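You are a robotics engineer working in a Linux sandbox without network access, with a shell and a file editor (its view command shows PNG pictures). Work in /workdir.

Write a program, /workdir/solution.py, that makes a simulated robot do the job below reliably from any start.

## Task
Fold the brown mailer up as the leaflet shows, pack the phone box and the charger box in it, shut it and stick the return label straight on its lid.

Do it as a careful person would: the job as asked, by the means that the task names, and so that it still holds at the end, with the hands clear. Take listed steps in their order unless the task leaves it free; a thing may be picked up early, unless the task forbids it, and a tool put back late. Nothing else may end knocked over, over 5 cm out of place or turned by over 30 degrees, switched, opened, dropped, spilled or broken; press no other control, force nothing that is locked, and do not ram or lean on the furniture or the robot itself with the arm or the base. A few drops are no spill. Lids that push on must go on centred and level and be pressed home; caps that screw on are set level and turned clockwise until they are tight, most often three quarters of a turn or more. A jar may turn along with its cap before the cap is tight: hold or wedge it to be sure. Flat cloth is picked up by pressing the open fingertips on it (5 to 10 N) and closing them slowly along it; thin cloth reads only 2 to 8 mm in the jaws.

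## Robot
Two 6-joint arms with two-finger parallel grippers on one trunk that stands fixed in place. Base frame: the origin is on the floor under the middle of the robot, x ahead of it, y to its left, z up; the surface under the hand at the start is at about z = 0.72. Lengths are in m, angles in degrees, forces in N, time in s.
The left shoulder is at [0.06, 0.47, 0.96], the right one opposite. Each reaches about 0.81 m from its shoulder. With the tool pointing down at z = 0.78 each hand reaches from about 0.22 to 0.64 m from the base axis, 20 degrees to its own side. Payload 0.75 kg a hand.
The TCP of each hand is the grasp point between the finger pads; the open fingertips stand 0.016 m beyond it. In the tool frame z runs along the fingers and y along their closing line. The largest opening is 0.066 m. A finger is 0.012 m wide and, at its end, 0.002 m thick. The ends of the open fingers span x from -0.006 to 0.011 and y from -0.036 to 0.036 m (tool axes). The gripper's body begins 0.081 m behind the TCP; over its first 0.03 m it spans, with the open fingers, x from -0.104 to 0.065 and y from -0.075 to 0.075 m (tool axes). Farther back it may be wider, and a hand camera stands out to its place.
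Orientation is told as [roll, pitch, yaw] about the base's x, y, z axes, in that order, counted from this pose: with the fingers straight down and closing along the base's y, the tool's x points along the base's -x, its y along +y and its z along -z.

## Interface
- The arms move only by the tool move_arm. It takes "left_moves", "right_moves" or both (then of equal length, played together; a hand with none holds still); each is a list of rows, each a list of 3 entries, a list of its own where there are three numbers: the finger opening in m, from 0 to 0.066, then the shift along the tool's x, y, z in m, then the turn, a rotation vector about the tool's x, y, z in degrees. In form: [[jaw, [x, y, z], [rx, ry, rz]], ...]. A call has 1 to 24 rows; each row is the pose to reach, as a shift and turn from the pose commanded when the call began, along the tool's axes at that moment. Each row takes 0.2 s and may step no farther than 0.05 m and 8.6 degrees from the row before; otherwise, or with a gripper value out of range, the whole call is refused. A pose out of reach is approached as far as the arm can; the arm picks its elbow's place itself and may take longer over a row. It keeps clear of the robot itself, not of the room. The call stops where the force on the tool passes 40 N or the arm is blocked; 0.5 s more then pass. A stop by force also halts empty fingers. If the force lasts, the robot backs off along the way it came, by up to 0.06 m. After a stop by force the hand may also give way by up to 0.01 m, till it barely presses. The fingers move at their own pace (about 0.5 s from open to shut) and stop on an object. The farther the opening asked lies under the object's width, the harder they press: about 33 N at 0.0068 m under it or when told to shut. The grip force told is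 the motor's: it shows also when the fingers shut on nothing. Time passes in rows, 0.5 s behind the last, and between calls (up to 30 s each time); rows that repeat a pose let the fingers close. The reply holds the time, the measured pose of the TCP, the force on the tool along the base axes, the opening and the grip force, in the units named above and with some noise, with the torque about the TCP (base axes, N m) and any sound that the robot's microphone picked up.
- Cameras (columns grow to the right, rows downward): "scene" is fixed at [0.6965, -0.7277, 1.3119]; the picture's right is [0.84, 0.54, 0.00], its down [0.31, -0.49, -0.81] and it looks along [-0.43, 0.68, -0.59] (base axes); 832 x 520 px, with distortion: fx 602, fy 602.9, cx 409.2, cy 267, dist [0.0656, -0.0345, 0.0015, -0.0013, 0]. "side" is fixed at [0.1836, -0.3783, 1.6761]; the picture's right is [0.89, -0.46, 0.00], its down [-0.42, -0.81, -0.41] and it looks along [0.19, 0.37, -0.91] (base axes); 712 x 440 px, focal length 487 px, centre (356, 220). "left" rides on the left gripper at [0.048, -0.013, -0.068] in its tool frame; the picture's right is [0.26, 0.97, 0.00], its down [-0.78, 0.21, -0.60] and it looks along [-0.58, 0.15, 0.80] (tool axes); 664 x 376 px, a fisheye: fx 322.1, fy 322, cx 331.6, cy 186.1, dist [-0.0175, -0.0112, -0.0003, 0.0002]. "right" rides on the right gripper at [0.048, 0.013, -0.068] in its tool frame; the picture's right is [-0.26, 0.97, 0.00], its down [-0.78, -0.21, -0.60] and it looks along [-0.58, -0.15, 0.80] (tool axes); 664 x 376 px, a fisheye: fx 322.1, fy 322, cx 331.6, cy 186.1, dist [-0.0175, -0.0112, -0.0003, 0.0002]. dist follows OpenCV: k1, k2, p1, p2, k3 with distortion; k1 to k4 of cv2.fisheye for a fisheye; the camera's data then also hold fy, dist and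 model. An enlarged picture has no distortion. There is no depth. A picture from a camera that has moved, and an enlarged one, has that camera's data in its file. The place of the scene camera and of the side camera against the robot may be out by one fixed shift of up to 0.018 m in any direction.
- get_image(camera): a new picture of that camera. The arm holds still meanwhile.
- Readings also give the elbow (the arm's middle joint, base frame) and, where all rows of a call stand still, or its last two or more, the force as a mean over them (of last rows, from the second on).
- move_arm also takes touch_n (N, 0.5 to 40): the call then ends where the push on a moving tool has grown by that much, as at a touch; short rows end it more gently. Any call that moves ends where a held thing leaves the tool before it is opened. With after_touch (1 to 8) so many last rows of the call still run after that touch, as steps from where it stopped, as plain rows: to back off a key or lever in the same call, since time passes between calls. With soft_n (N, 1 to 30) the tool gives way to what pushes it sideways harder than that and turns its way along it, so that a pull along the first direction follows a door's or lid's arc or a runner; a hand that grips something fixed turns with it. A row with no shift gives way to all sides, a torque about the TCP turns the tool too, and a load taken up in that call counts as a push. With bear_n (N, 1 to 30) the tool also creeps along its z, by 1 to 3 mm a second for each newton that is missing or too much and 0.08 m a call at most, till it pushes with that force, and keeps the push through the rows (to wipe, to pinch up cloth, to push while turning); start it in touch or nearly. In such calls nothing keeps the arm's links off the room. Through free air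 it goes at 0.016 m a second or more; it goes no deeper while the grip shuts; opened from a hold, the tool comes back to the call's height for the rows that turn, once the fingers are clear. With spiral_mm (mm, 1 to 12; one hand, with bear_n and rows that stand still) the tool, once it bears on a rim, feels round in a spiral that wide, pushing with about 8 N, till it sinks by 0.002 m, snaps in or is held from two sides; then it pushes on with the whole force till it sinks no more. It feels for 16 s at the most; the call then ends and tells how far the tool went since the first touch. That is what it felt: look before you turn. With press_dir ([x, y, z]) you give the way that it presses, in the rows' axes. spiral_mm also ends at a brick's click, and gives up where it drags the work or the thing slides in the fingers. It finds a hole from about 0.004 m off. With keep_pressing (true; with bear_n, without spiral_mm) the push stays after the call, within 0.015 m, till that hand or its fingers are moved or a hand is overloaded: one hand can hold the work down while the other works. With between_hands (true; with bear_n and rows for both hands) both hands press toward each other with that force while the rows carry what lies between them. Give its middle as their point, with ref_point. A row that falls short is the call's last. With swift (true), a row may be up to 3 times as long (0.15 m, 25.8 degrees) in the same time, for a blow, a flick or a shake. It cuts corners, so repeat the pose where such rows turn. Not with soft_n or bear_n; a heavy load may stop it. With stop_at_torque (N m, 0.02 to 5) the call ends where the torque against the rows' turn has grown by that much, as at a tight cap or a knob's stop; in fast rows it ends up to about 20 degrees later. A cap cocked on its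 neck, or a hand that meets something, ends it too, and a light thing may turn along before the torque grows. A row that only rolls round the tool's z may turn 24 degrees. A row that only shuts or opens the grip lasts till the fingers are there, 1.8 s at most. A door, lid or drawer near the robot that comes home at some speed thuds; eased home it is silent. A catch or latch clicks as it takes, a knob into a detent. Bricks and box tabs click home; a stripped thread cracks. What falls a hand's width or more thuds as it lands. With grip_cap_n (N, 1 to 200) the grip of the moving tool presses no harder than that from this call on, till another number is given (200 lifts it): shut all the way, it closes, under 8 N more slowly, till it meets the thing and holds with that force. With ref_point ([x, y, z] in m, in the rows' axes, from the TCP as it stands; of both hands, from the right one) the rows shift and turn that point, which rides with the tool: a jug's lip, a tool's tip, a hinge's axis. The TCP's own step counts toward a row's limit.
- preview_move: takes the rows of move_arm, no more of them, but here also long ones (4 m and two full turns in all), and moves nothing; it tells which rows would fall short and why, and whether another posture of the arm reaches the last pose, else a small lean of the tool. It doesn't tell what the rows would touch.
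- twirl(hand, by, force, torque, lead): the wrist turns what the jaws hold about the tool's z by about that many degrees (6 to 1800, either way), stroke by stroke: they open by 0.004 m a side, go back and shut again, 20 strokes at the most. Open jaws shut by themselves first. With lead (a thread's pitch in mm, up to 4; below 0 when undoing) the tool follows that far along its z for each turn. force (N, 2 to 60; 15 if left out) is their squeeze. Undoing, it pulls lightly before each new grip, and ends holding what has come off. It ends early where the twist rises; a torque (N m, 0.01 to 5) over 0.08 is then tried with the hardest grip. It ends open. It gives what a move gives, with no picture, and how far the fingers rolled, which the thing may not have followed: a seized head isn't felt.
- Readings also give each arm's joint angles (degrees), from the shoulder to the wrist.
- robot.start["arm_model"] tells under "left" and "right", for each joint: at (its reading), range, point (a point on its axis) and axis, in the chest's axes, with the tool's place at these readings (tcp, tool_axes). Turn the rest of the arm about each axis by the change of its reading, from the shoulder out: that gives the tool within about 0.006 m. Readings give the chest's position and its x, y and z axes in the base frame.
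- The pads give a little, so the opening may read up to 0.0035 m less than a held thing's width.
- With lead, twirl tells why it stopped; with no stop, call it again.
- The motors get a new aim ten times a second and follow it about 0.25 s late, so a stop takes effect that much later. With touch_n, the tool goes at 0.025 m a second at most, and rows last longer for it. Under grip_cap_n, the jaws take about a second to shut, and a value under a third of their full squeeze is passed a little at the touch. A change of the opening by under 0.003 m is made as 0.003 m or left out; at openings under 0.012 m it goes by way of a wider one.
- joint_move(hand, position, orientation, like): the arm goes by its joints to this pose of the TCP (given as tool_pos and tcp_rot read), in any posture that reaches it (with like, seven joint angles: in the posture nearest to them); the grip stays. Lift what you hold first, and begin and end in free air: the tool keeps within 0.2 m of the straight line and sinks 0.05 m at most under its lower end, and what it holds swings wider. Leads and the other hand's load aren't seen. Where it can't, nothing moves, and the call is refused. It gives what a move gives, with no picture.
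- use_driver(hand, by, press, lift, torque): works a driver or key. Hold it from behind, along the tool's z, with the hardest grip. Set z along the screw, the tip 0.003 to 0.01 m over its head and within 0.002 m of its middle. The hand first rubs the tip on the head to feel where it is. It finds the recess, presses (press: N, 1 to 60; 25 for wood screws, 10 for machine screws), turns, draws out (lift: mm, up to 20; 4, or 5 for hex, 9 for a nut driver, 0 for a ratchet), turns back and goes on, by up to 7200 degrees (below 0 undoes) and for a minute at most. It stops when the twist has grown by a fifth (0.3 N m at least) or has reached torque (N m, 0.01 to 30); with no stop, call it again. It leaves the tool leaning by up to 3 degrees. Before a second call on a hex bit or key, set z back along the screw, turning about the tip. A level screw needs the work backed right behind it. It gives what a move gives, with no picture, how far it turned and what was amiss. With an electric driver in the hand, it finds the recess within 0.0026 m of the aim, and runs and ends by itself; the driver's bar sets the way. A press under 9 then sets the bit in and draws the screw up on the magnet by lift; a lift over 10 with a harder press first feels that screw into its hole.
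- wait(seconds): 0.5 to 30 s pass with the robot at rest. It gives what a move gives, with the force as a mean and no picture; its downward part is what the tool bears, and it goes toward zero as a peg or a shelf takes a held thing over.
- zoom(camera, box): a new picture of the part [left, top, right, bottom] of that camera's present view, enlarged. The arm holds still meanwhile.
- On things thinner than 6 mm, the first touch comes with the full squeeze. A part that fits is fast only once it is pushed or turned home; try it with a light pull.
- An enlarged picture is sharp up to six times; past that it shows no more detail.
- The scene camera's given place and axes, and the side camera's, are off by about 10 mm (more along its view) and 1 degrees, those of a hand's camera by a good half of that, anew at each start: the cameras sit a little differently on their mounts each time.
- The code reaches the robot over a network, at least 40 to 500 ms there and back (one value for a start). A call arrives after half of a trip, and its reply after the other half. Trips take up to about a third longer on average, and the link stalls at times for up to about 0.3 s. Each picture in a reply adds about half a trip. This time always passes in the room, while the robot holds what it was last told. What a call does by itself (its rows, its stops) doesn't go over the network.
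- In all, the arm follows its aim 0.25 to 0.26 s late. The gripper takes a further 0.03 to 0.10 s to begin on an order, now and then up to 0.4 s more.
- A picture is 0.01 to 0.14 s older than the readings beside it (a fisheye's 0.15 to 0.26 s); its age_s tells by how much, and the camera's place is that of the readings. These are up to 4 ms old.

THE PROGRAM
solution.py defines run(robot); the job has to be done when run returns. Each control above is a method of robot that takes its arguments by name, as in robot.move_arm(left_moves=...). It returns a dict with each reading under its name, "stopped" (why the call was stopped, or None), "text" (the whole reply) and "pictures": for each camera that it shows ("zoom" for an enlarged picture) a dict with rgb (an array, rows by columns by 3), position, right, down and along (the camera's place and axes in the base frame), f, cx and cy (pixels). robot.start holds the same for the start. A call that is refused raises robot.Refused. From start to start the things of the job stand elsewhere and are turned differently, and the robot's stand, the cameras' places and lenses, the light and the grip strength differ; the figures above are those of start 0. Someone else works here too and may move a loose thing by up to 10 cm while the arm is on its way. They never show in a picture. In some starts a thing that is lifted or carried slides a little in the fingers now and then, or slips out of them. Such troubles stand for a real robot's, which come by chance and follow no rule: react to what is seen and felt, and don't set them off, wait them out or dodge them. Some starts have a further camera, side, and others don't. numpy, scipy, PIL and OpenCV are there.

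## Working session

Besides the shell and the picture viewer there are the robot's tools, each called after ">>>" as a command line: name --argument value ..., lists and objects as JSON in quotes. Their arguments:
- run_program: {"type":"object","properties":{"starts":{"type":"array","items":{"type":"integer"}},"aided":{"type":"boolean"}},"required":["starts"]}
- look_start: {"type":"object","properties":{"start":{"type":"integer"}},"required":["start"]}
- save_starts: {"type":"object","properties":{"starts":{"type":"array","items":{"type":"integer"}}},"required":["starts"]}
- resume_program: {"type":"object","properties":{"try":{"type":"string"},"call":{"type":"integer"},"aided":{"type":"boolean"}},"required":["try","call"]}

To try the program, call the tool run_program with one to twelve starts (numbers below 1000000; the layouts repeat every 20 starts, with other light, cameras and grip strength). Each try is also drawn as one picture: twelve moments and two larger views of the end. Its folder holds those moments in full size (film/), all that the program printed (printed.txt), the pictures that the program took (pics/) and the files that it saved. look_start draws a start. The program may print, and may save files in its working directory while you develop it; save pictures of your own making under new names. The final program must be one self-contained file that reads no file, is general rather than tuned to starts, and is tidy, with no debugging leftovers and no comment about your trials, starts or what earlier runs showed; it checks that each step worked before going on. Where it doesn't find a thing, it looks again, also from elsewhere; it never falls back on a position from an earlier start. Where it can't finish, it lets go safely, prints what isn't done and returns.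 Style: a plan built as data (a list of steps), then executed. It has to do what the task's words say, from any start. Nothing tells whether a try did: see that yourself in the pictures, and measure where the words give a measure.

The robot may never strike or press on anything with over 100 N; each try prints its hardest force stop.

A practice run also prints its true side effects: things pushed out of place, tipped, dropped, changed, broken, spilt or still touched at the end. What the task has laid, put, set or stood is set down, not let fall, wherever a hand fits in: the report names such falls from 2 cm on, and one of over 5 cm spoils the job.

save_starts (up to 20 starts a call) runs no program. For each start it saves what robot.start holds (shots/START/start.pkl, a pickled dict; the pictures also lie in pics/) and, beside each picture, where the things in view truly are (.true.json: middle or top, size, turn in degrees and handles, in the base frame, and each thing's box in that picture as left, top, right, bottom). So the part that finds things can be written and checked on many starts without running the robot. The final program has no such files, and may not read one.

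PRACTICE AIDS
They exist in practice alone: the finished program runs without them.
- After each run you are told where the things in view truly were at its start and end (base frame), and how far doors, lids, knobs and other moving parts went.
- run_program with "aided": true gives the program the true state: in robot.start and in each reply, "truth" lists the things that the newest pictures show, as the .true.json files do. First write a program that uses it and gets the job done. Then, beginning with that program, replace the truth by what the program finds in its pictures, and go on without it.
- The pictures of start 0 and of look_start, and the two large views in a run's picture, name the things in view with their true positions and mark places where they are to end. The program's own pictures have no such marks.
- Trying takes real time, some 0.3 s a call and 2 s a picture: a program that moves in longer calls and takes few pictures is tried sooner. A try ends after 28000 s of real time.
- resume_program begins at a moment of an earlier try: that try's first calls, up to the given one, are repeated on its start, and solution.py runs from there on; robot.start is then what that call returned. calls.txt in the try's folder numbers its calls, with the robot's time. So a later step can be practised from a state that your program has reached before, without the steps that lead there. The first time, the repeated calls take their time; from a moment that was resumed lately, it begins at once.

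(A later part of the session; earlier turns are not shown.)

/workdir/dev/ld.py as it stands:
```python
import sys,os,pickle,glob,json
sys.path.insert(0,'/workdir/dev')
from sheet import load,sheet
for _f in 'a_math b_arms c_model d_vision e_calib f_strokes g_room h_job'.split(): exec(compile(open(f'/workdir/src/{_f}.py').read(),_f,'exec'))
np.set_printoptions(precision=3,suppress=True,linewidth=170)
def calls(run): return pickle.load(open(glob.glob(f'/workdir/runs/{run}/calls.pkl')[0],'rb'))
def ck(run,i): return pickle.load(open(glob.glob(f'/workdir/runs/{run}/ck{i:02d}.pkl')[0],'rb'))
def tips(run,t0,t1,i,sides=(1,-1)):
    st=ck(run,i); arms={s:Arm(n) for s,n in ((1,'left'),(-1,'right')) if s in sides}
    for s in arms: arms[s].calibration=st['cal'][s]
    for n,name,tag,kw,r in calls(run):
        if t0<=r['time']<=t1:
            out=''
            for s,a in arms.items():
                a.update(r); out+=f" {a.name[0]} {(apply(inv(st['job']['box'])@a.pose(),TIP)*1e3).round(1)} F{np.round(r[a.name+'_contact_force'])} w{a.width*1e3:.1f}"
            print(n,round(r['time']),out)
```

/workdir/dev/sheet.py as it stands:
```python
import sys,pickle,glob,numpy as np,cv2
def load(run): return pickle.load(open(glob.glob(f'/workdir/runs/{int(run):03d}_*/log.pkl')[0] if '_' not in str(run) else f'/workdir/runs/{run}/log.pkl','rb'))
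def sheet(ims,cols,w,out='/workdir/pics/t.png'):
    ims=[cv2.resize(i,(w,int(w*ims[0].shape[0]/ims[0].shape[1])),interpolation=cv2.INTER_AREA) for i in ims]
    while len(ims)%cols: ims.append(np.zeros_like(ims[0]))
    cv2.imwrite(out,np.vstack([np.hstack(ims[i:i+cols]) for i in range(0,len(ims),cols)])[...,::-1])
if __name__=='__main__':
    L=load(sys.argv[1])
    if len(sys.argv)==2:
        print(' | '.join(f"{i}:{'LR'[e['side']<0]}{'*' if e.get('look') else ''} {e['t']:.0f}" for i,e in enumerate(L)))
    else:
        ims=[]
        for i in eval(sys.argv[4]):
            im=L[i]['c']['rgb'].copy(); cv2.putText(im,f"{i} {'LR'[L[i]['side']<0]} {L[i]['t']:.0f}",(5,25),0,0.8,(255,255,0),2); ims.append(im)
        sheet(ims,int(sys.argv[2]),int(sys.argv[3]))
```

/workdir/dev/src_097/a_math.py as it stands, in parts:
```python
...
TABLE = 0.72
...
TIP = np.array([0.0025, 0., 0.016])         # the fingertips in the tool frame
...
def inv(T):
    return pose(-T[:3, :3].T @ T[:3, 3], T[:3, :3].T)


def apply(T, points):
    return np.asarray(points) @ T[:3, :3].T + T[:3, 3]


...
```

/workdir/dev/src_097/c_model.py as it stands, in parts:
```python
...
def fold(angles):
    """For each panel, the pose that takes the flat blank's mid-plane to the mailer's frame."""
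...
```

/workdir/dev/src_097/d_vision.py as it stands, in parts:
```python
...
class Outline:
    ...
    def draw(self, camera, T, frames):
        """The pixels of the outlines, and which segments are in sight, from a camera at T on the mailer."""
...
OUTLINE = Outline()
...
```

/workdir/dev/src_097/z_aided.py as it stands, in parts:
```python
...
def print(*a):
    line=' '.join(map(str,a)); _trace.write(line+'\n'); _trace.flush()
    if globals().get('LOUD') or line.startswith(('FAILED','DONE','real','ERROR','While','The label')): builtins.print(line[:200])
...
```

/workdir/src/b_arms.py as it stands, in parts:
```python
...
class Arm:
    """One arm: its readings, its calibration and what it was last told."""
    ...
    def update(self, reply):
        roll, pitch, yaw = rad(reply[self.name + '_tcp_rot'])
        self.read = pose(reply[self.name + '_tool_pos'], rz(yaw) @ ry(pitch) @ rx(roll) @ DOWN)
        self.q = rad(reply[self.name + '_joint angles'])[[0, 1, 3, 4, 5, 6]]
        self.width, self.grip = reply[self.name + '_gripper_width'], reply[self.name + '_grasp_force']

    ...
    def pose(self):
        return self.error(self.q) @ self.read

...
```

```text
truly, parts that move: brown mailer right back ear turns from 90 (shut) to 0 (open) degrees: 0 at the start, -21.5 to 158 on the way, 89.5 at the end; brown mailer right lid wing turns from 90 (shut) to 0 (open) degrees: 0 at the start, -0.8 to 95.5 on the way, 88.6 at the end; brown mailer right outer wall turns from 90 (shut) to 0 (open) degrees: -0 at the start, -2.9 to 90.4 on the way, 89.6 at the end; brown mailer right wall top turns from 90 (shut) to 0 (open) degrees: 0 at the start, -0.5 to 98.2 on the way, 94 at the end; brown mailer left lid wing turns from 90 (shut) to 0 (open) degrees: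 0 at the start, -0.3 to 96.7 on the way, 88.9 at the end; brown mailer left back ear turns from 90 (shut) to 0 (open) degrees: 0 at the start, -27.4 to 172 on the way, 89.5 at the end; brown mailer right inner wall turns from 90 (shut) to 0 (open) degrees: 0 at the start, -0.1 to 119.1 on the way, 85.6 at the end; brown mailer left inner wall turns from 90 (shut) to 0 (open) degrees: 0 at the start, 0 to 110 on the way, 90.3 at the end
DONE @ 917
real 963

start 93: the program ran to its end; ended at 1833 s after 966 calls; force stops 0; side effects: none; picture: runs/099_start93/film.png
truly, at the start (base frame, m): brown mailer middle [0.252, 0.106, 0.721], turned -96.0 degrees; phone box middle [0.562, 0.277, 0.729], turned 36.0 degrees; brown mailer inside top [0.256, 0.106, 0.723], turned -96.0 degrees; charger box middle [0.413, 0.336, 0.729], turned -155.0 degrees; return label middle [0.358, -0.243, 0.795], turned -94.0 degrees; brown mailer right back ear middle [0.324, -0.021, 0.721], turned to 0.0 degrees (shut 90.0, open 0.0); brown mailer right lid wing middle [0.412, -0.018, 0.721], turned to 0.0 degrees (shut 90.0, open 0.0); brown mailer right outer wall middle [0.239, -0.021, 0.721], turned to -0.0 degrees (shut 90.0, open 0.0); brown mailer right wall top middle [0.236, -0.054, 0.721], turned to 0.0 degrees (shut 90.0, open 0.0); brown mailer right inner wall middle [0.233, -0.086, 0.721], turned to 0.0 degrees (shut 90.0, open 0.0); brown mailer back wall middle [0.337, 0.098, 0.721], turned to -0.0 degrees (shut 90.0, open 0.0); brown mailer lid middle [0.421, 0.09, 0.721], turned to -0.0 degrees (shut 90.0, open 0.0); brown mailer left inner wall middle [0.27, 0.299, 0.721], turned to 0.0 degrees (shut 90.0, open 0.0); brown mailer left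 back ear middle [0.347, 0.217, 0.721], turned to 0.0 degrees (shut 90.0, open 0.0); brown mailer left lid wing middle [0.433, 0.198, 0.721], turned to 0.0 degrees (shut 90.0, open 0.0); label feeder middle [0.401, -0.246, 0.757], turned -94.0 degrees
truly, at the end (base frame, m): brown mailer middle [0.361, 0.097, 0.721], turned -91.0 degrees; phone box middle [0.372, 0.098, 0.732], turned -90.0 degrees; brown mailer inside top [0.365, 0.097, 0.723], turned -91.0 degrees; charger box middle [0.364, 0.097, 0.75], turned 89.0 degrees; return label middle [0.361, 0.075, 0.78], turned -91.0 degrees; label feeder middle [0.401, -0.246, 0.757], turned -94.0 degrees; brown mailer right wall top middle [0.36, 0.002, 0.78], turned to 94.1 degrees (shut 90.0, open 0.0); brown mailer left wall top middle [0.363, 0.192, 0.781], turned to 89.9 degrees (shut 90.0, open 0.0); brown mailer right outer wall middle [0.359, -0.002, 0.751], turned to 89.6 degrees (shut 90.0, open 0.0); brown mailer left outer wall middle [0.363, 0.195, 0.751], turned to 89.5 degrees (shut 90.0, open 0.0); brown mailer right lid wing middle [0.36, 0.009, 0.756], turned to 88.5 degrees (shut 90.0, open 0.0); brown mailer right inner wall middle [0.36, 0.005, 0.751], turned to 85.6 degrees (shut 90.0, open 0.0); brown mailer right back ear middle [0.391, 0.001, 0.749], turned to 89.5 degrees (shut 90.0, open 0.0); brown mailer left lid wing middle [0.364, 0.184, 0.757], turned to 88.9 degrees (shut 90.0, open 0.0); brown mailer left inner wall middle [0.363, 0.188, 0.752], turned to 89.4 degrees (shut 90.0, open 0.0); brown mailer left back ear middle [0.394, 0.191, 0.749], turned to 89.5 degrees (shut 90.0, open 0.0)
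truly, parts that move: brown mailer right back ear turns from 90 (shut) to 0 (open) degrees: 0 at the start, -23.7 to 170.3 on the way, 89.5 at the end; brown mailer right lid wing turns from 90 (shut) to 0 (open) degrees: 0 at the start, 0 to 95.6 on the way, 88.5 at the end; brown mailer right outer wall turns from 90 (shut) to 0 (open) degrees: -0 at the start, -3.7 to 90.4 on the way, 89.6 at the end; brown mailer right wall top turns from 90 (shut) to 0 (open) degrees: 0 at the start, -0.7 to 97.4 on the way, 94.1 at the end; brown mailer right inner wall turns from 90 (shut) to 0 (open) degrees: 0 at the start, 0 to 112.2 on the way, 85.6 at the end; brown mailer back wall turns from 90 (shut) to 0 (open) degrees: -0 at the start, -0.2 to 91.3 on the way, 90.9 at the end; brown mailer lid turns from 90 (shut) to 0 (open) degrees: -0 at the start, -2 to 91.5 on the way, 91.5 at the end; brown mailer left inner wall turns from 90 (shut) to 0 (open) degrees: 0 at the start, 0 to 111 on the way, 89.4 at the end
DONE @ 966
real 1070

start 74: the program ran to its end; ended at 1512 s after 894 calls; force stops 0; side effects: none; picture: runs/099_start74/film.png
truly, at the start (base frame, m): brown mailer middle [0.276, 0.034, 0.721], turned -64.0 degrees; phone box middle [0.5, 0.26, 0.729], turned 172.0 degrees; brown mailer inside top [0.279, 0.036, 0.723], turned -64.0 degrees; charger box middle [0.534, 0.361, 0.729], turned -98.0 degrees; return label middle [0.308, -0.256, 0.795], turned -99.0 degrees; brown mailer right outer wall middle [0.332, -0.081, 0.721], turned to -0.0 degrees (shut 90.0, open 0.0); brown mailer right front ear middle [0.253, -0.111, 0.721], turned to -0.0 degrees (shut 90.0, open 0.0); brown mailer right wall top middle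 [0.347, -0.11, 0.721], turned to 0.0 degrees (shut 90.0, open 0.0); brown mailer front wall middle [0.199, -0.004, 0.721], turned to 0.0 degrees (shut 90.0, open 0.0); brown mailer right back ear middle [0.405, -0.036, 0.721], turned to 0.0 degrees (shut 90.0, open 0.0); brown mailer right inner wall middle [0.361, -0.139, 0.721], turned to 0.0 degrees (shut 90.0, open 0.0); brown mailer back wall middle [0.353, 0.072, 0.721], turned to -0.0 degrees (shut 90.0, open 0.0); brown mailer left front ear middle [0.146, 0.104, 0.721], turned to -0.0 degrees (shut 90.0, open 0.0); brown mailer right lid wing middle [0.477, 0.013, 0.721], turned to 0.0 degrees (shut 90.0, open 0.0); label feeder middle [0.351, -0.263, 0.757], turned -99.0 degrees; brown mailer left outer wall middle [0.219, 0.149, 0.721], turned to -0.0 degrees (shut 90.0, open 0.0)
truly, at the end (base frame, m): brown mailer middle [0.396, 0.033, 0.721], turned -72.0 degrees; phone box middle [0.405, 0.036, 0.732], turned 108.0 degrees; brown mailer inside top [0.4, 0.034, 0.723], turned -72.0 degrees; charger box middle [0.399, 0.034, 0.75], turned -72.0 degrees; return label middle [0.399, 0.01, 0.78], turned -73.0 degrees; label feeder middle [0.351, -0.263, 0.757], turned -99.0 degrees; brown mailer right wall top middle [0.425, -0.058, 0.78], turned to 93.3 degrees (shut 90.0, open 0.0); brown mailer left wall top middle [0.367, 0.124, 0.781], turned to 88.6 degrees (shut 90.0, open 0.0); brown mailer right outer wall middle [0.426, -0.061, 0.751], turned to 89.5 degrees (shut 90.0, open 0.0); brown mailer right front ear middle [0.395, -0.068, 0.75], turned to 89.5 degrees (shut 90.0, open 0.0); brown mailer right lid wing middle [0.423, -0.05, 0.756], turned to 88.9 degrees (shut 90.0, open 0.0); brown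 mailer right inner wall middle [0.424, -0.054, 0.751], turned to 86.0 degrees (shut 90.0, open 0.0); brown mailer left outer wall middle [0.366, 0.127, 0.751], turned to 89.5 degrees (shut 90.0, open 0.0); brown mailer right back ear middle [0.455, -0.048, 0.749], turned to 89.6 degrees (shut 90.0, open 0.0); brown mailer left back ear middle [0.397, 0.133, 0.749], turned to 89.5 degrees (shut 90.0, open 0.0); brown mailer left lid wing middle [0.37, 0.116, 0.757], turned to 88.9 degrees (shut 90.0, open 0.0)
truly, parts that move: brown mailer right outer wall turns from 90 (shut) to 0 (open) degrees: -0 at the start, -3.2 to 90.4 on the way, 89.5 at the end; brown mailer right front ear turns from 90 (shut) to 0 (open) degrees: -0 at the start, -25.2 to 165.8 on the way, 89.5 at the end; brown mailer right wall top turns from 90 (shut) to 0 (open) degrees: 0 at the start, -0.2 to 97.7 on the way, 93.3 at the end; brown mailer front wall turns from 90 (shut) to 0 (open) degrees: 0 at the start, 0 to 145.4 on the way, 89.3 at the end; brown mailer right back ear turns from 90 (shut) to 0 (open) degrees: 0 at the start, -20.1 to 172 on the way, 89.6 at the end; brown mailer right inner wall turns from 90 (shut) to 0 (open) degrees: 0 at the start, 0 to 105.2 on the way, 86 at the end; brown mailer back wall turns from 90 (shut) to 0 (open) degrees: -0 at the start, -0 to 91.3 on the way, 91.1 at the end; brown mailer left front ear turns from 90 (shut) to 0 (open) degrees: -0 at the start, -18 to 165.6 on the way, 89.5 at the end
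DONE @ 894
real 960

start 77: the program ran to its end; ended at 1806 s after 953 calls; force stops 0; side effects: none; picture: runs/099_start77/film.png
truly, at the start (base frame, m): brown mailer middle [0.313, -0.054, 0.721], turned -59.0 degrees; phone box middle [0.5, 0.194, 0.729], turned -15.0 degrees; brown mailer inside top [0.317, -0.051, 0.723], turned -59.0 degrees; charger box middle [0.374, 0.24, 0.729], turned 17.0 degrees; return label middle [0.381, -0.337, 0.795], turned -67.0 degrees; brown mailer left back ear middle [0.325, 0.093, 0.722], turned to 0.0 degrees (shut 90.0, open 0.0); brown mailer right front ear middle [0.302, -0.2, 0.721], turned to -0.0 degrees (shut 90.0, open 0.0); brown mailer right outer wall middle [0.379, -0.164, 0.722], turned to 0.0 degrees (shut 90.0, open 0.0); brown mailer left lid wing middle [0.405, 0.127, 0.722], turned to 0.0 degrees (shut 90.0, open 0.0); brown mailer right wall top middle [0.395, -0.192, 0.722], turned to -0.0 degrees (shut 90.0, open 0.0); brown mailer front wall middle [0.24, -0.097, 0.721], turned to -0.0 degrees (shut 90.0, open 0.0); brown mailer left outer wall middle [0.248, 0.057, 0.721], turned to 0.0 degrees (shut 90.0, open 0.0); brown mailer left wall top middle [0.231, 0.085, 0.721], turned to 0.0 degrees (shut 90.0, open 0.0); brown mailer right inner wall middle [0.412, -0.22, 0.722], turned to -0.0 degrees (shut 90.0, open 0.0); brown mailer left inner wall middle [0.215, 0.113, 0.722], turned to 0.0 degrees (shut 90.0, open 0.0); brown mailer back wall middle [0.387, -0.01, 0.721], turned to -0.0 degrees (shut 90.0, open 0.0)
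truly, at the end (base frame, m): brown mailer middle [0.414, -0.002, 0.721], turned -89.0 degrees; phone box middle [0.423, -0.004, 0.732], turned -89.0 degrees; brown mailer inside top [0.418, -0.002, 0.723], turned -89.0 degrees; charger box middle [0.413, -0.004, 0.75], turned -89.0 degrees; return label middle [0.417, -0.024, 0.78], turned -90.0 degrees; label feeder middle [0.42, -0.32, 0.757], turned -67.0 degrees; brown mailer left wall top middle [0.412, 0.093, 0.781], turned to 90.1 degrees (shut 90.0, open 0.0); brown mailer right wall top middle [0.415, -0.097, 0.78], turned to 92.8 degrees (shut 90.0, open 0.0); brown mailer left outer wall middle [0.412, 0.097, 0.751], turned to 89.5 degrees (shut 90.0, open 0.0); brown mailer right outer wall middle [0.415, -0.1, 0.751], turned to 89.5 degrees (shut 90.0, open 0.0); brown mailer left lid wing middle [0.413, 0.085, 0.757], turned to 88.9 degrees (shut 90.0, open 0.0); brown mailer left inner wall middle [0.412, 0.089, 0.752], turned to 89.3 degrees (shut 90.0, open 0.0); brown mailer left back ear middle [0.443, 0.094, 0.749], turned to 89.5 degrees (shut 90.0, open 0.0); brown mailer left front ear middle [0.381, 0.093, 0.75], turned to 89.5 degrees (shut 90.0, open 0.0); brown mailer right lid wing middle [0.416, -0.089, 0.756], turned to 88.9 degrees (shut 90.0, open 0.0); brown mailer right inner wall middle [0.415, -0.093, 0.751], turned to 86.5 degrees (shut 90.0, open 0.0)
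truly, parts that move: brown mailer left back ear turns from 90 (shut) to 0 (open) degrees: 0 at the start, -23.8 to 168.8 on the way, 89.5 at the end; brown mailer right front ear turns from 90 (shut) to 0 (open) degrees: -0 at the start, -29 to 167.8 on the way, 89.5 at the end; brown mailer right outer wall turns from 90 (shut) to 0 (open) degrees: 0 at the start, -0.2 to 90.4 on the way, 89.5 at the end; brown mailer left lid wing turns from 90 (shut) to 0 (open) degrees: 0 at the start, -0.7 to 96.1 on the way, 88.9 at the end; brown mailer right wall top turns from 90 (shut) to 0 (open) degrees: -0 at the start, -0.7 to 97.8 on the way, 92.8 at the end; brown mailer front wall turns from 90 (shut) to 0 (open) degrees: -0 at the start, -0 to 147.2 on the way, 89.3 at the end; brown mailer left outer wall turns from 90 (shut) to 0 (open) degrees: 0 at the start, -0.2 to 90.9 on the way, 89.5 at the end; brown mailer left wall top turns from 90 (shut) to 0 (open) degrees: 0 at the start, -1.2 to 97.3 on the way, 90.1 at the end
DONE @ 953
real 1051

start 70: the program ran to its end; ended at 1548 s after 934 calls; force stops 0; side effects: none; picture: runs/099_start70/film.png
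truly, at the start (base frame, m): brown mailer middle [0.289, 0.063, 0.721], turned -117.0 degrees; phone box middle [0.588, 0.257, 0.729], turned 97.0 degrees; brown mailer inside top [0.293, 0.062, 0.723], turned -117.0 degrees; charger box middle [0.586, 0.107, 0.729], turned 72.0 degrees; return label middle [0.439, -0.277, 0.795], turned -108.0 degrees; brown mailer right back ear middle [0.311, -0.082, 0.721], turned to 0.0 degrees (shut 90.0, open 0.0); brown mailer right lid wing middle [0.393, -0.111, 0.721], turned to 0.0 degrees (shut 90.0, open 0.0); brown mailer back wall middle [0.366, 0.025, 0.721], turned to -0.0 degrees (shut 90.0, open 0.0); brown mailer right outer wall middle [0.232, -0.051, 0.721], turned to -0.0 degrees (shut 90.0, open 0.0); brown mailer right wall top middle [0.217, -0.08, 0.721], turned to 0.0 degrees (shut 90.0, open 0.0); brown mailer lid middle [0.441, -0.013, 0.721], turned to -0.0 degrees (shut 90.0, open 0.0); brown mailer right inner wall middle [0.202, -0.109, 0.721], turned to 0.0 degrees (shut 90.0, open 0.0); brown mailer left wall top middle [0.361, 0.207, 0.721], turned to 0.0 degrees (shut 90.0, open 0.0); brown mailer left inner wall middle [0.376, 0.236, 0.721], turned to 0.0 degrees (shut 90.0, open 0.0); brown mailer left outer wall middle [0.347, 0.178, 0.721], turned to -0.0 degrees (shut 90.0, open 0.0); brown mailer left front ear middle [0.267, 0.209, 0.721], turned to -0.0 degrees (shut 90.0, open 0.0)
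truly, at the end (base frame, m): brown mailer middle [0.405, -0.006, 0.721], turned -77.0 degrees; phone box middle [0.415, -0.002, 0.732], turned 103.0 degrees; charger box middle [0.404, -0.006, 0.75], turned -77.0 degrees; return label middle [0.439, -0.277, 0.795], turned -108.0 degrees; label feeder middle [0.48, -0.29, 0.757], turned -108.0 degrees; brown mailer left wall top middle [0.383, 0.087, 0.781], turned to 89.6 degrees (shut 90.0, open 0.0); brown mailer right wall top middle [0.426, -0.099, 0.78], turned to 94.6 degrees (shut 90.0, open 0.0); brown mailer left lid wing middle [0.381, 0.079, 0.772], turned to 88.6 degrees (shut 90.0, open 0.0); brown mailer right lid wing middle [0.42, -0.092, 0.772], turned to 87.8 degrees (shut 90.0, open 0.0); brown mailer left outer wall middle [0.382, 0.09, 0.751], turned to 89.5 degrees (shut 90.0, open 0.0); brown mailer right outer wall middle [0.427, -0.102, 0.751], turned to 89.6 degrees (shut 90.0, open 0.0); brown mailer left inner wall middle [0.384, 0.083, 0.752], turned to 89.7 degrees (shut 90.0, open 0.0); brown mailer left back ear middle [0.413, 0.094, 0.749], turned to 89.5 degrees (shut 90.0, open 0.0); brown mailer left front ear middle [0.353, 0.08, 0.75], turned to 89.5 degrees (shut 90.0, open 0.0); brown mailer right inner wall middle [0.425, -0.096, 0.751], turned to 85.8 degrees (shut 90.0, open 0.0); brown mailer right front ear middle [0.395, -0.106, 0.75], turned to 89.5 degrees (shut 90.0, open 0.0)
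truly, parts that move: brown mailer right back ear turns from 90 (shut) to 0 (open) degrees: 0 at the start, -21.8 to 152.7 on the way, 89.5 at the end; brown mailer right lid wing turns from 90 (shut) to 0 (open) degrees: 0 at the start, 0 to 95.6 on the way, 87.8 at the end; brown mailer back wall turns from 90 (shut) to 0 (open) degrees: -0 at the start, -0.3 to 91.3 on the way, 91.3 at the end; brown mailer right outer wall turns from 90 (shut) to 0 (open) degrees: -0 at the start, -3.2 to 90.3 on the way, 89.6 at the end; brown mailer right wall top turns from 90 (shut) to 0 (open) degrees: 0 at the start, -0.5 to 98 on the way, 94.6 at the end; brown mailer lid turns from 90 (shut) to 0 (open) degrees: -0 at the start, -6.2 to 88 on the way, 76.1 at the end; brown mailer right inner wall turns from 90 (shut) to 0 (open) degrees: 0 at the start, -0.1 to 110.9 on the way, 85.8 at the end; brown mailer left wall top turns from 90 (shut) to 0 (open) degrees: 0 at the start, 0 to 97.6 on the way, 89.6 at the end
While trying to find the mailer: the views of the blank do not agree
While trying to fold the wings in: the left arm falls short
While trying to fold the wings in: the left arm falls short
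While trying to fold the wings in: the left arm falls short
While trying to fold the wings in: the left arm falls short
FAILED fold the wings in
real 905

start 78: the program ran to its end; ended at 1734 s after 983 calls; force stops 0; side effects: none; picture: runs/099_start78/film.png
truly, at the start (base frame, m): brown mailer middle [0.306, -0.139, 0.721], turned -88.0 degrees; phone box middle [0.481, 0.152, 0.729], turned 87.0 degrees; brown mailer inside top [0.31, -0.139, 0.723], turned -88.0 degrees; charger box middle [0.335, 0.189, 0.729], turned -64.0 degrees; return label middle [0.397, -0.373, 0.795], turned -86.0 degrees; brown mailer right back ear middle [0.395, -0.256, 0.721], turned to 0.0 degrees (shut 90.0, open 0.0); label feeder middle [0.44, -0.37, 0.757], turned -86.0 degrees; brown mailer right outer wall middle [0.31, -0.267, 0.721], turned to -0.0 degrees (shut 90.0, open 0.0); brown mailer right lid wing middle [0.481, -0.243, 0.721], turned to 0.0 degrees (shut 90.0, open 0.0); brown mailer right wall top middle [0.311, -0.3, 0.721], turned to 0.0 degrees (shut 90.0, open 0.0); brown mailer back wall middle [0.393, -0.137, 0.721], turned to -0.0 degrees (shut 90.0, open 0.0); brown mailer right inner wall middle [0.312, -0.332, 0.721], turned to 0.0 degrees (shut 90.0, open 0.0); brown mailer left inner wall middle [0.3, 0.054, 0.721], turned to 0.0 degrees (shut 90.0, open 0.0); brown mailer lid middle [0.477, -0.134, 0.721], turned to -0.0 degrees (shut 90.0, open 0.0); brown mailer left wall top middle [0.301, 0.022, 0.721], turned to 0.0 degrees (shut 90.0, open 0.0); brown mailer left outer wall middle [0.302, -0.011, 0.721], turned to -0.0 degrees (shut 90.0, open 0.0)
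truly, at the end (base frame, m): brown mailer middle [0.404, 0.007, 0.721], turned -90.0 degrees; phone box middle [0.415, 0.009, 0.732], turned 88.0 degrees; brown mailer inside top [0.408, 0.007, 0.723], turned -90.0 degrees; charger box middle [0.406, 0.008, 0.75], turned -89.0 degrees; return label middle [0.409, -0.016, 0.78], turned -91.0 degrees; brown mailer left wall top middle [0.405, 0.102, 0.78], turned to 90.5 degrees (shut 90.0, open 0.0); brown mailer right wall top middle [0.403, -0.088, 0.78], turned to 93.3 degrees (shut 90.0, open 0.0); label feeder middle [0.44, -0.37, 0.757], turned -86.0 degrees; brown mailer left outer wall middle [0.405, 0.105, 0.751], turned to 89.5 degrees (shut 90.0, open 0.0); brown mailer right outer wall middle [0.403, -0.092, 0.751], turned to 89.5 degrees (shut 90.0, open 0.0); brown mailer left lid wing middle [0.405, 0.094, 0.757], turned to 88.9 degrees (shut 90.0, open 0.0); brown mailer left inner wall middle [0.405, 0.098, 0.751], turned to 88.8 degrees (shut 90.0, open 0.0); brown mailer left front ear middle [0.373, 0.102, 0.75], turned to 89.5 degrees (shut 90.0, open 0.0); brown mailer left back ear middle [0.436, 0.102, 0.749], turned to 89.5 degrees (shut 90.0, open 0.0); brown mailer right lid wing middle [0.404, -0.081, 0.756], turned to 88.9 degrees (shut 90.0, open 0.0); brown mailer right inner wall middle [0.403, -0.085, 0.751], turned to 86.0 degrees (shut 90.0, open 0.0)
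truly, parts that move: brown mailer right back ear turns from 90 (shut) to 0 (open) degrees: 0 at the start, -29.2 to 151.5 on the way, 89.5 at the end; brown mailer right outer wall turns from 90 (shut) to 0 (open) degrees: -0 at the start, -0.2 to 90.4 on the way, 89.5 at the end; brown mailer right lid wing turns from 90 (shut) to 0 (open) degrees: 0 at the start, -0.8 to 95.2 on the way, 88.9 at the end; brown mailer right wall top turns from 90 (shut) to 0 (open) degrees: 0 at the start, 0 to 98.1 on the way, 93.3 at the end; brown mailer back wall turns from 90 (shut) to 0 (open) degrees: -0 at the start, -0.1 to 91.3 on the way, 91.2 at the end; brown mailer right inner wall turns from 90 (shut) to 0 (open) degrees: 0 at the start, 0 to 119.9 on the way, 86 at the end; brown mailer left inner wall turns from 90 (shut) to 0 (open) degrees: 0 at the start, -0.4 to 111 on the way, 88.8 at the end; brown mailer lid turns from 90 (shut) to 0 (open) degrees: -0 at the start, -5.9 to 91.2 on the way, 91.2 at the end
DONE @ 983
real 1047

start 63: the program ran to its end; ended at 1533 s after 884 calls; force stops 0; side effects: none; picture: runs/099_start63/film.png
truly, at the start (base frame, m): brown mailer middle [0.291, 0.025, 0.721], turned -67.0 degrees; phone box middle [0.612, 0.268, 0.729], turned 71.0 degrees; brown mailer inside top [0.295, 0.027, 0.723], turned -67.0 degrees; charger box middle [0.291, 0.282, 0.729], turned -110.0 degrees; return label middle [0.422, -0.241, 0.795], turned -73.0 degrees; brown mailer left lid wing middle [0.406, 0.193, 0.721], turned to 0.0 degrees (shut 90.0, open 0.0); brown mailer left back ear middle [0.322, 0.169, 0.721], turned to 0.0 degrees (shut 90.0, open 0.0); brown mailer right outer wall middle [0.341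, -0.092, 0.721], turned to -0.0 degrees (shut 90.0, open 0.0); brown mailer right front ear middle [0.26, -0.118, 0.721], turned to -0.0 degrees (shut 90.0, open 0.0); brown mailer tuck flap middle [0.522, 0.124, 0.721], turned to -0.0 degrees (shut 90.0, open 0.0); brown mailer front wall middle [0.212, -0.008, 0.721], turned to 0.0 degrees (shut 90.0, open 0.0); brown mailer right wall top middle [0.354, -0.123, 0.721], turned to 0.0 degrees (shut 90.0, open 0.0); brown mailer lid middle [0.448, 0.092, 0.721], turned to -0.0 degrees (shut 90.0, open 0.0); brown mailer right back ear middle [0.416, -0.052, 0.721], turned to 0.0 degrees (shut 90.0, open 0.0); brown mailer back wall middle [0.37, 0.059, 0.721], turned to -0.0 degrees (shut 90.0, open 0.0); brown mailer right inner wall middle [0.367, -0.152, 0.721], turned to 0.0 degrees (shut 90.0, open 0.0)
truly, at the end (base frame, m): brown mailer middle [0.411, 0.007, 0.721], turned -93.0 degrees; phone box middle [0.423, 0.005, 0.732], turned 88.0 degrees; brown mailer inside top [0.415, 0.007, 0.723], turned -93.0 degrees; charger box middle [0.413, 0.01, 0.75], turned -92.0 degrees; return label middle [0.413, -0.014, 0.781], turned -93.0 degrees; label feeder middle [0.463, -0.228, 0.757], turned -73.0 degrees; brown mailer left wall top middle [0.416, 0.102, 0.781], turned to 87.4 degrees (shut 90.0, open 0.0); brown mailer right wall top middle [0.406, -0.088, 0.78], turned to 94.0 degrees (shut 90.0, open 0.0); brown mailer left outer wall middle [0.416, 0.106, 0.751], turned to 89.5 degrees (shut 90.0, open 0.0); brown mailer right outer wall middle [0.406, -0.091, 0.751], turned to 89.6 degrees (shut 90.0, open 0.0); brown mailer left lid wing middle [0.416, 0.095, 0.757], turned to 88.9 degrees (shut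 90.0, open 0.0); brown mailer left inner wall middle [0.415, 0.099, 0.752], turned to 91.9 degrees (shut 90.0, open 0.0); brown mailer left front ear middle [0.384, 0.104, 0.75], turned to 89.5 degrees (shut 90.0, open 0.0); brown mailer left back ear middle [0.447, 0.101, 0.749], turned to 89.5 degrees (shut 90.0, open 0.0); brown mailer right lid wing middle [0.407, -0.08, 0.756], turned to 88.9 degrees (shut 90.0, open 0.0); brown mailer right inner wall middle [0.407, -0.084, 0.751], turned to 85.3 degrees (shut 90.0, open 0.0)
truly, parts that move: brown mailer left lid wing turns from 90 (shut) to 0 (open) degrees: 0 at the start, -1.1 to 95.4 on the way, 88.9 at the end; brown mailer left back ear turns from 90 (shut) to 0 (open) degrees: 0 at the start, -27.6 to 158 on the way, 89.5 at the end; brown mailer right outer wall turns from 90 (shut) to 0 (open) degrees: -0 at the start, -3 to 90.4 on the way, 89.6 at the end; brown mailer right front ear turns from 90 (shut) to 0 (open) degrees: -0 at the start, -27.9 to 164.1 on the way, 89.5 at the end; brown mailer tuck flap turns from 90 (shut) to 0 (open) degrees: -0 at the start, -1.3 to 122 on the way, 88.4 at the end; brown mailer front wall turns from 90 (shut) to 0 (open) degrees: 0 at the start, 0 to 146.9 on the way, 89.2 at the end; brown mailer right wall top turns from 90 (shut) to 0 (open) degrees: 0 at the start, -0.6 to 97.3 on the way, 94 at the end; brown mailer lid turns from 90 (shut) to 0 (open) degrees: -0 at the start, -5.8 to 91.2 on the way, 91.2 at the end
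DONE @ 884
real 933

start 62: the program ran to its end; ended at 1440 s after 851 calls; force stops 1, the hardest at 40 N; side effects: none; picture: runs/099_start62/film.png
truly, at the start (base frame, m): brown mailer middle [0.263, -0.011, 0.721], turned -106.0 degrees; phone box middle [0.521, 0.186, 0.729], turned -61.0 degrees; brown mailer inside top [0.267, -0.012, 0.723], turned -106.0 degrees; charger box middle [0.412, 0.263, 0.729], turned -58.0 degrees; return label middle [0.425, -0.266, 0.795], turned -121.0 degrees; brown mailer left wall top middle [0.307, 0.143, 0.721], turned to 0.0 degrees (shut 90.0, open 0.0); brown mailer left inner wall middle [0.316, 0.174, 0.721], turned to 0.0 degrees (shut 90.0, open 0.0); brown mailer left outer wall middle [0.298, 0.112, 0.721], turned to -0.0 degrees (shut 90.0, open 0.0); brown mailer left back ear middle [0.377, 0.081, 0.721], turned to 0.0 degrees (shut 90.0, open 0.0); brown mailer back wall middle [0.346, -0.035, 0.721], turned to -0.0 degrees (shut 90.0, open 0.0); brown mailer left front ear middle [0.214, 0.127, 0.721], turned to -0.0 degrees (shut 90.0, open 0.0); brown mailer right back ear middle [0.311, -0.15, 0.721], turned to 0.0 degrees (shut 90.0, open 0.0); brown mailer lid middle [0.427, -0.058, 0.721], turned to -0.0 degrees (shut 90.0, open 0.0); brown mailer right lid wing middle [0.397, -0.163, 0.721], turned to 0.0 degrees (shut 90.0, open 0.0); brown mailer left lid wing middle [0.457, 0.046, 0.721], turned to 0.0 degrees (shut 90.0, open 0.0); brown mailer right outer wall middle [0.227, -0.134, 0.721], turned to -0.0 degrees (shut 90.0, open 0.0)
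truly, at the end (base frame, m): brown mailer middle [0.449, 0.031, 0.721], turned -93.0 degrees; phone box middle [0.459, 0.028, 0.732], turned -92.0 degrees; brown mailer inside top [0.453, 0.031, 0.723], turned -93.0 degrees; charger box middle [0.449, 0.031, 0.75], turned -92.0 degrees; return label middle [0.448, 0.008, 0.78], turned -93.0 degrees; label feeder middle [0.462, -0.288, 0.757], turned -121.0 degrees; brown mailer right wall top middle [0.444, -0.064, 0.78], turned to 93.5 degrees (shut 90.0, open 0.0); brown mailer left wall top middle [0.454, 0.126, 0.78], turned to 90.7 degrees (shut 90.0, open 0.0); brown mailer right outer wall middle [0.444, -0.067, 0.751], turned to 89.5 degrees (shut 90.0, open 0.0); brown mailer left outer wall middle [0.454, 0.13, 0.751], turned to 89.5 degrees (shut 90.0, open 0.0); brown mailer right lid wing middle [0.445, -0.056, 0.756], turned to 88.9 degrees (shut 90.0, open 0.0); brown mailer right inner wall middle [0.444, -0.06, 0.751], turned to 85.8 degrees (shut 90.0, open 0.0); brown mailer right back ear middle [0.475, -0.065, 0.749], turned to 89.5 degrees (shut 90.0, open 0.0); brown mailer left lid wing middle [0.454, 0.118, 0.757], turned to 88.9 degrees (shut 90.0, open 0.0); brown mailer left front ear middle [0.422, 0.128, 0.75], turned to 89.5 degrees (shut 90.0, open 0.0); brown mailer left inner wall middle [0.454, 0.122, 0.751], turned to 88.6 degrees (shut 90.0, open 0.0)
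truly, parts that move: brown mailer left wall top turns from 90 (shut) to 0 (open) degrees: 0 at the start, -0.6 to 93.1 on the way, 90.7 at the end; brown mailer left inner wall turns from 90 (shut) to 0 (open) degrees: 0 at the start, 0 to 110.7 on the way, 88.6 at the end; brown mailer left outer wall turns from 90 (shut) to 0 (open) degrees: -0 at the start, -0.2 to 91.2 on the way, 89.5 at the end; brown mailer left back ear turns from 90 (shut) to 0 (open) degrees: 0 at the start, -26.8 to 171.3 on the way, 89.5 at the end; brown mailer back wall turns from 90 (shut) to 0 (open) degrees: -0 at the start, -0.2 to 91.3 on the way, 91 at the end; brown mailer left front ear turns from 90 (shut) to 0 (open) degrees: -0 at the start, -22.3 to 166.3 on the way, 89.5 at the end; brown mailer right back ear turns from 90 (shut) to 0 (open) degrees: 0 at the start, -14.3 to 153.7 on the way, 89.5 at the end; brown mailer lid turns from 90 (shut) to 0 (open) degrees: -0 at the start, -6.4 to 91.5 on the way, 91.5 at the end
While trying to pack the charger box: stopped in row 1 (left hand): the force on the tool passed its limit at 40 N (the readings are from after the stop); the commanded pose is now the measured one
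DONE @ 851
real 923
```

```bash
cd /workdir; head -12 runs/099_start70/trace.txt | cut -c1-170; echo ...; awk '/^13 pack/,/^real/' runs/099_start70/trace.txt | cut -c1-190 | head -40; echo == 62; awk '/^13 pack/,/^15 crease/' runs/099_start62/trace.txt | cut -c1-190
```

```text
0 find the mailer @1
  blank [ 0.278  0.076 -0.628] 0.56
  misses [12.9  7.1  2.3 13.6  4.8  5.1  8.2  6.  24.3  2.4 19.6  8.6 11.3  9.3]
  misses [1.9 1.5 1.  1.6 0.5 0.7 1.2 0.8 1.2 0.5 2.5 4.4 0.9 1.6 2.5 2.9]
    seen phone [0.594 0.227] 94.0
  85s #18  | moved [ 1 -1] 1 
While trying to find the mailer: the views of the blank do not agree
    at [('survey', 1859)] call 61 t 85 #20
  blank [ 0.302  0.06  -0.471] 0.56
  misses [0.4 0.4 0.2 0.2 0.2 0.6 0.5 0.4 0.5 0.3 0.5 0.5 0.3 0.3 0.5 0.3]
  misses [0.4 0.3 0.2 0.3 0.2 0.6 0.5 0.4 0.4 0.3 0.5 0.5 0.3 0.3 0.5 0.3]
    seen phone [0.589 0.257] 97.0
...
13 pack the charger box @714
  1213s #92  | moved [0 0] 0 
    in box: charger 0.48 [8. 0.] -87.9
    slide charger [0.59  0.118] [-0.058  0.039]
  plan 30 opt0 [0.38 0.  ] 12 tow=0 gap 99 margin 165 lee 99 things 3
  1245s #95  | moved [1 1] 0 
  plan 6 opt0 [0.381 0.002] 12 tow=None gap 99 margin 163 lee 99 things 3
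    seen charger [0.53  0.151] 66.0
    seen charger [0.529 0.2  ] -145.0
    slid, off by [-2. 43.]
  plan 31 opt0 [ 0.405 -0.01 ] 12 tow=0 gap 78 margin 8 lee 8 things 3
  1298s #99  | moved [0 5] 0 
  plan 4 opt0 [ 0.404 -0.005] 12 tow=None gap 82 margin 7 lee 9 things 3
    grasp 0 [ 0.  0. -1.] 40
    settle 1319s [3.4] [3.2]
  1360s #102  | moved [ 0 -1] 0 
    in box: charger 0.79 [ 0. -1.] -80.4
14 fold the wings in @823
  plan 4 opt0 [ 0.405 -0.006] 12 tow=None gap 82 margin 8 lee 12 things 2
  1445s #104 lid=78 wingL=88 wingR=-32 | moved [0 2] 2  wingR!88
  plan 5 opt0 [ 0.405 -0.004] 14 tow=None gap 82 margin 9 lee 13 things 2
   refused joint_move it found no way there; nothing moved
   refused joint_move it found no way there; nothing moved
   ! 1462 left hand out of reach: row 1 (row 1: the arm would meet the robot's body; short by 0.035 m and 7.0 degrees)
While trying to fold the wings in: the left arm falls short
    at [('fold_wings', 2016), ('work', 1795), ('perform', 460)] call 877 t 1462 #106
  1471s #108  | moved [0 0] -1  wingR!88
  plan 5 opt0 [ 0.405 -0.004] 13 tow=None gap 82 margin 9 lee 13 things 2
   refused joint_move it found no way there; nothing moved
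   refused joint_move it found no way there; nothing moved
   ! 1488 left hand out of reach: row 1 (row 1: the arm would meet the robot's body; short by 0.035 m and 7.0 degrees)
While trying to fold the wings in: the left arm falls short
    at [('fold_wings', 2016), ('work', 1795), ('perform', 460)] call 893 t 1488 #110
   ! 1491 left hand out of reach: row 1 (row 1: the arm would meet the robot's body; short by 0.003 m and 0.0 degrees)
  1496s #112  | moved [0 0] 0  wingR!88
  plan 5 opt0 [ 0.405 -0.003] 13 tow=None gap 82 margin 9 lee 13 things 2
   refused joint_move it found no way there; nothing moved
   refused joint_move it found no way there; nothing moved
   ! 1513 left hand out of reach: row 1 (row 1: the arm would meet the robot's body; short by 0.037 m and 7.0 degrees)
While trying to fold the wings in: the left arm falls short
== 62
13 pack the charger box @591
  1034s #72  | moved [0 0] 0 
    in box: charger 0.50 [8. 2.] -88.9
  plan 26 opt0 [0.408 0.004] 6 tow=None gap 85 margin 8 lee 9 things 3
    grasp 0 [ 0.  0. -1.] 40
   ! 1049 row 1 (left hand):  at 40 N 
While trying to pack the charger box: stopped in row 1 (left hand): the force on the tool passed its limit at 40 N (the readings are from after the stop); the commanded pose is now the measu
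    at [('pack', 2000), ('perform', 460), ('do_settle', 490)] call 609 t 1049 #75
    seen charger [0.412 0.206] -58.0
  1058s #77  | moved [0 0] 0 
  1062s #79  | moved [0 0] 0 
    in box: charger 0.52 [8. 2.] -85.9
  plan 62 opt0 [0.445 0.03 ] -4 tow=0 gap 48 margin 42 lee 5 things 3
  1100s #81  | moved [1 1] 1 
  plan 39 opt0 [0.446 0.031] -3 tow=None gap 42 margin 43 lee 5 things 3
    grasp 0 [ 0.  0. -1.] 40
  1137s #84  | moved [0 1] 0 
    in box: charger 0.85 [2. 1.] -92.4
14 fold the wings in @677
  plan 18 opt0 [0.447 0.031] -3 tow=None gap 99 margin 44 lee 5 things 2
  1219s #86 lid=74 wingL=87 wingR=87 | moved [1 2] 2 
15 crease the tuck flap @722
```

```bash
cd /workdir; python3 - <<'E'
exec(open('dev/ld.py').read())
st=ck('099_start62',13); a=Arm('left'); a.calibration=st['cal'][1]
for n,name,tag,kw,r in calls('099_start62'):
    if 600<=n<=611:
        a.update(r); print(n,name[:5],round(r['time'],1),((apply(a.pose(),TIP)-[0,0,TABLE])*1e3).round(1),r['left_contact_force'],r['left_gripper_width'],len(kw.get('left_moves',[])))
L=load('099_start70'); ims=[]
for i in (104,105):
    e=L[i]; im=e['c']['rgb'].copy(); ims.append(e['c']['rgb'])
    fr=np.array(list(fold(e['angles']).values())); px,seen=OUTLINE.draw(e['c'],inv(e['box'])@e['T'],fr)
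    for k in np.nonzero(seen)[0]: cv2.line(im,tuple(px[k].astype(int)),tuple(px[OUTLINE.next[k]].astype(int)),(0,255,0),1)
    ims.append(im)
sheet(ims,2,664)
E
```

```text
601 move_ 1040.5 [411.5 263.4  33.5] [-3.6, 3.0, 1.1] 0.0644 7
602 move_ 1041.5 [411.9 261.4  34.4] [-4.6, 3.0, 1.2] 0.0644 2
603 move_ 1043.2 [412.4 260.3   8.5] [-5.0, 4.3, 10.6] 0.0647 5
604 move_ 1044.2 [413.9 258.8   7.9] [-0.9, 1.8, 17.5] 0.0647 2
605 move_ 1045.2 [414.3 258.7   7.8] [-0.1, 0.6, 21.0] 0.0647 2
606 move_ 1046.3 [414.4 259.    7.8] [0.2, -1.8, 23.6] 0.0647 2
607 move_ 1047.3 [413.7 260.4   7.7] [-0.4, -0.3, 23.9] 0.0644 2
608 move_ 1048.3 [413.4 261.3   7.5] [-1.7, 0.8, 27.8] 0.0647 2
609 move_ 1049.1 [408.4 267.9   0.9] [-2.5, 1.0, 5.8] 0.0644 2
610 wait 1050.3 [408.4 267.9   1. ] [-1.0, 1.4, 1.1] 0.0644 0
```

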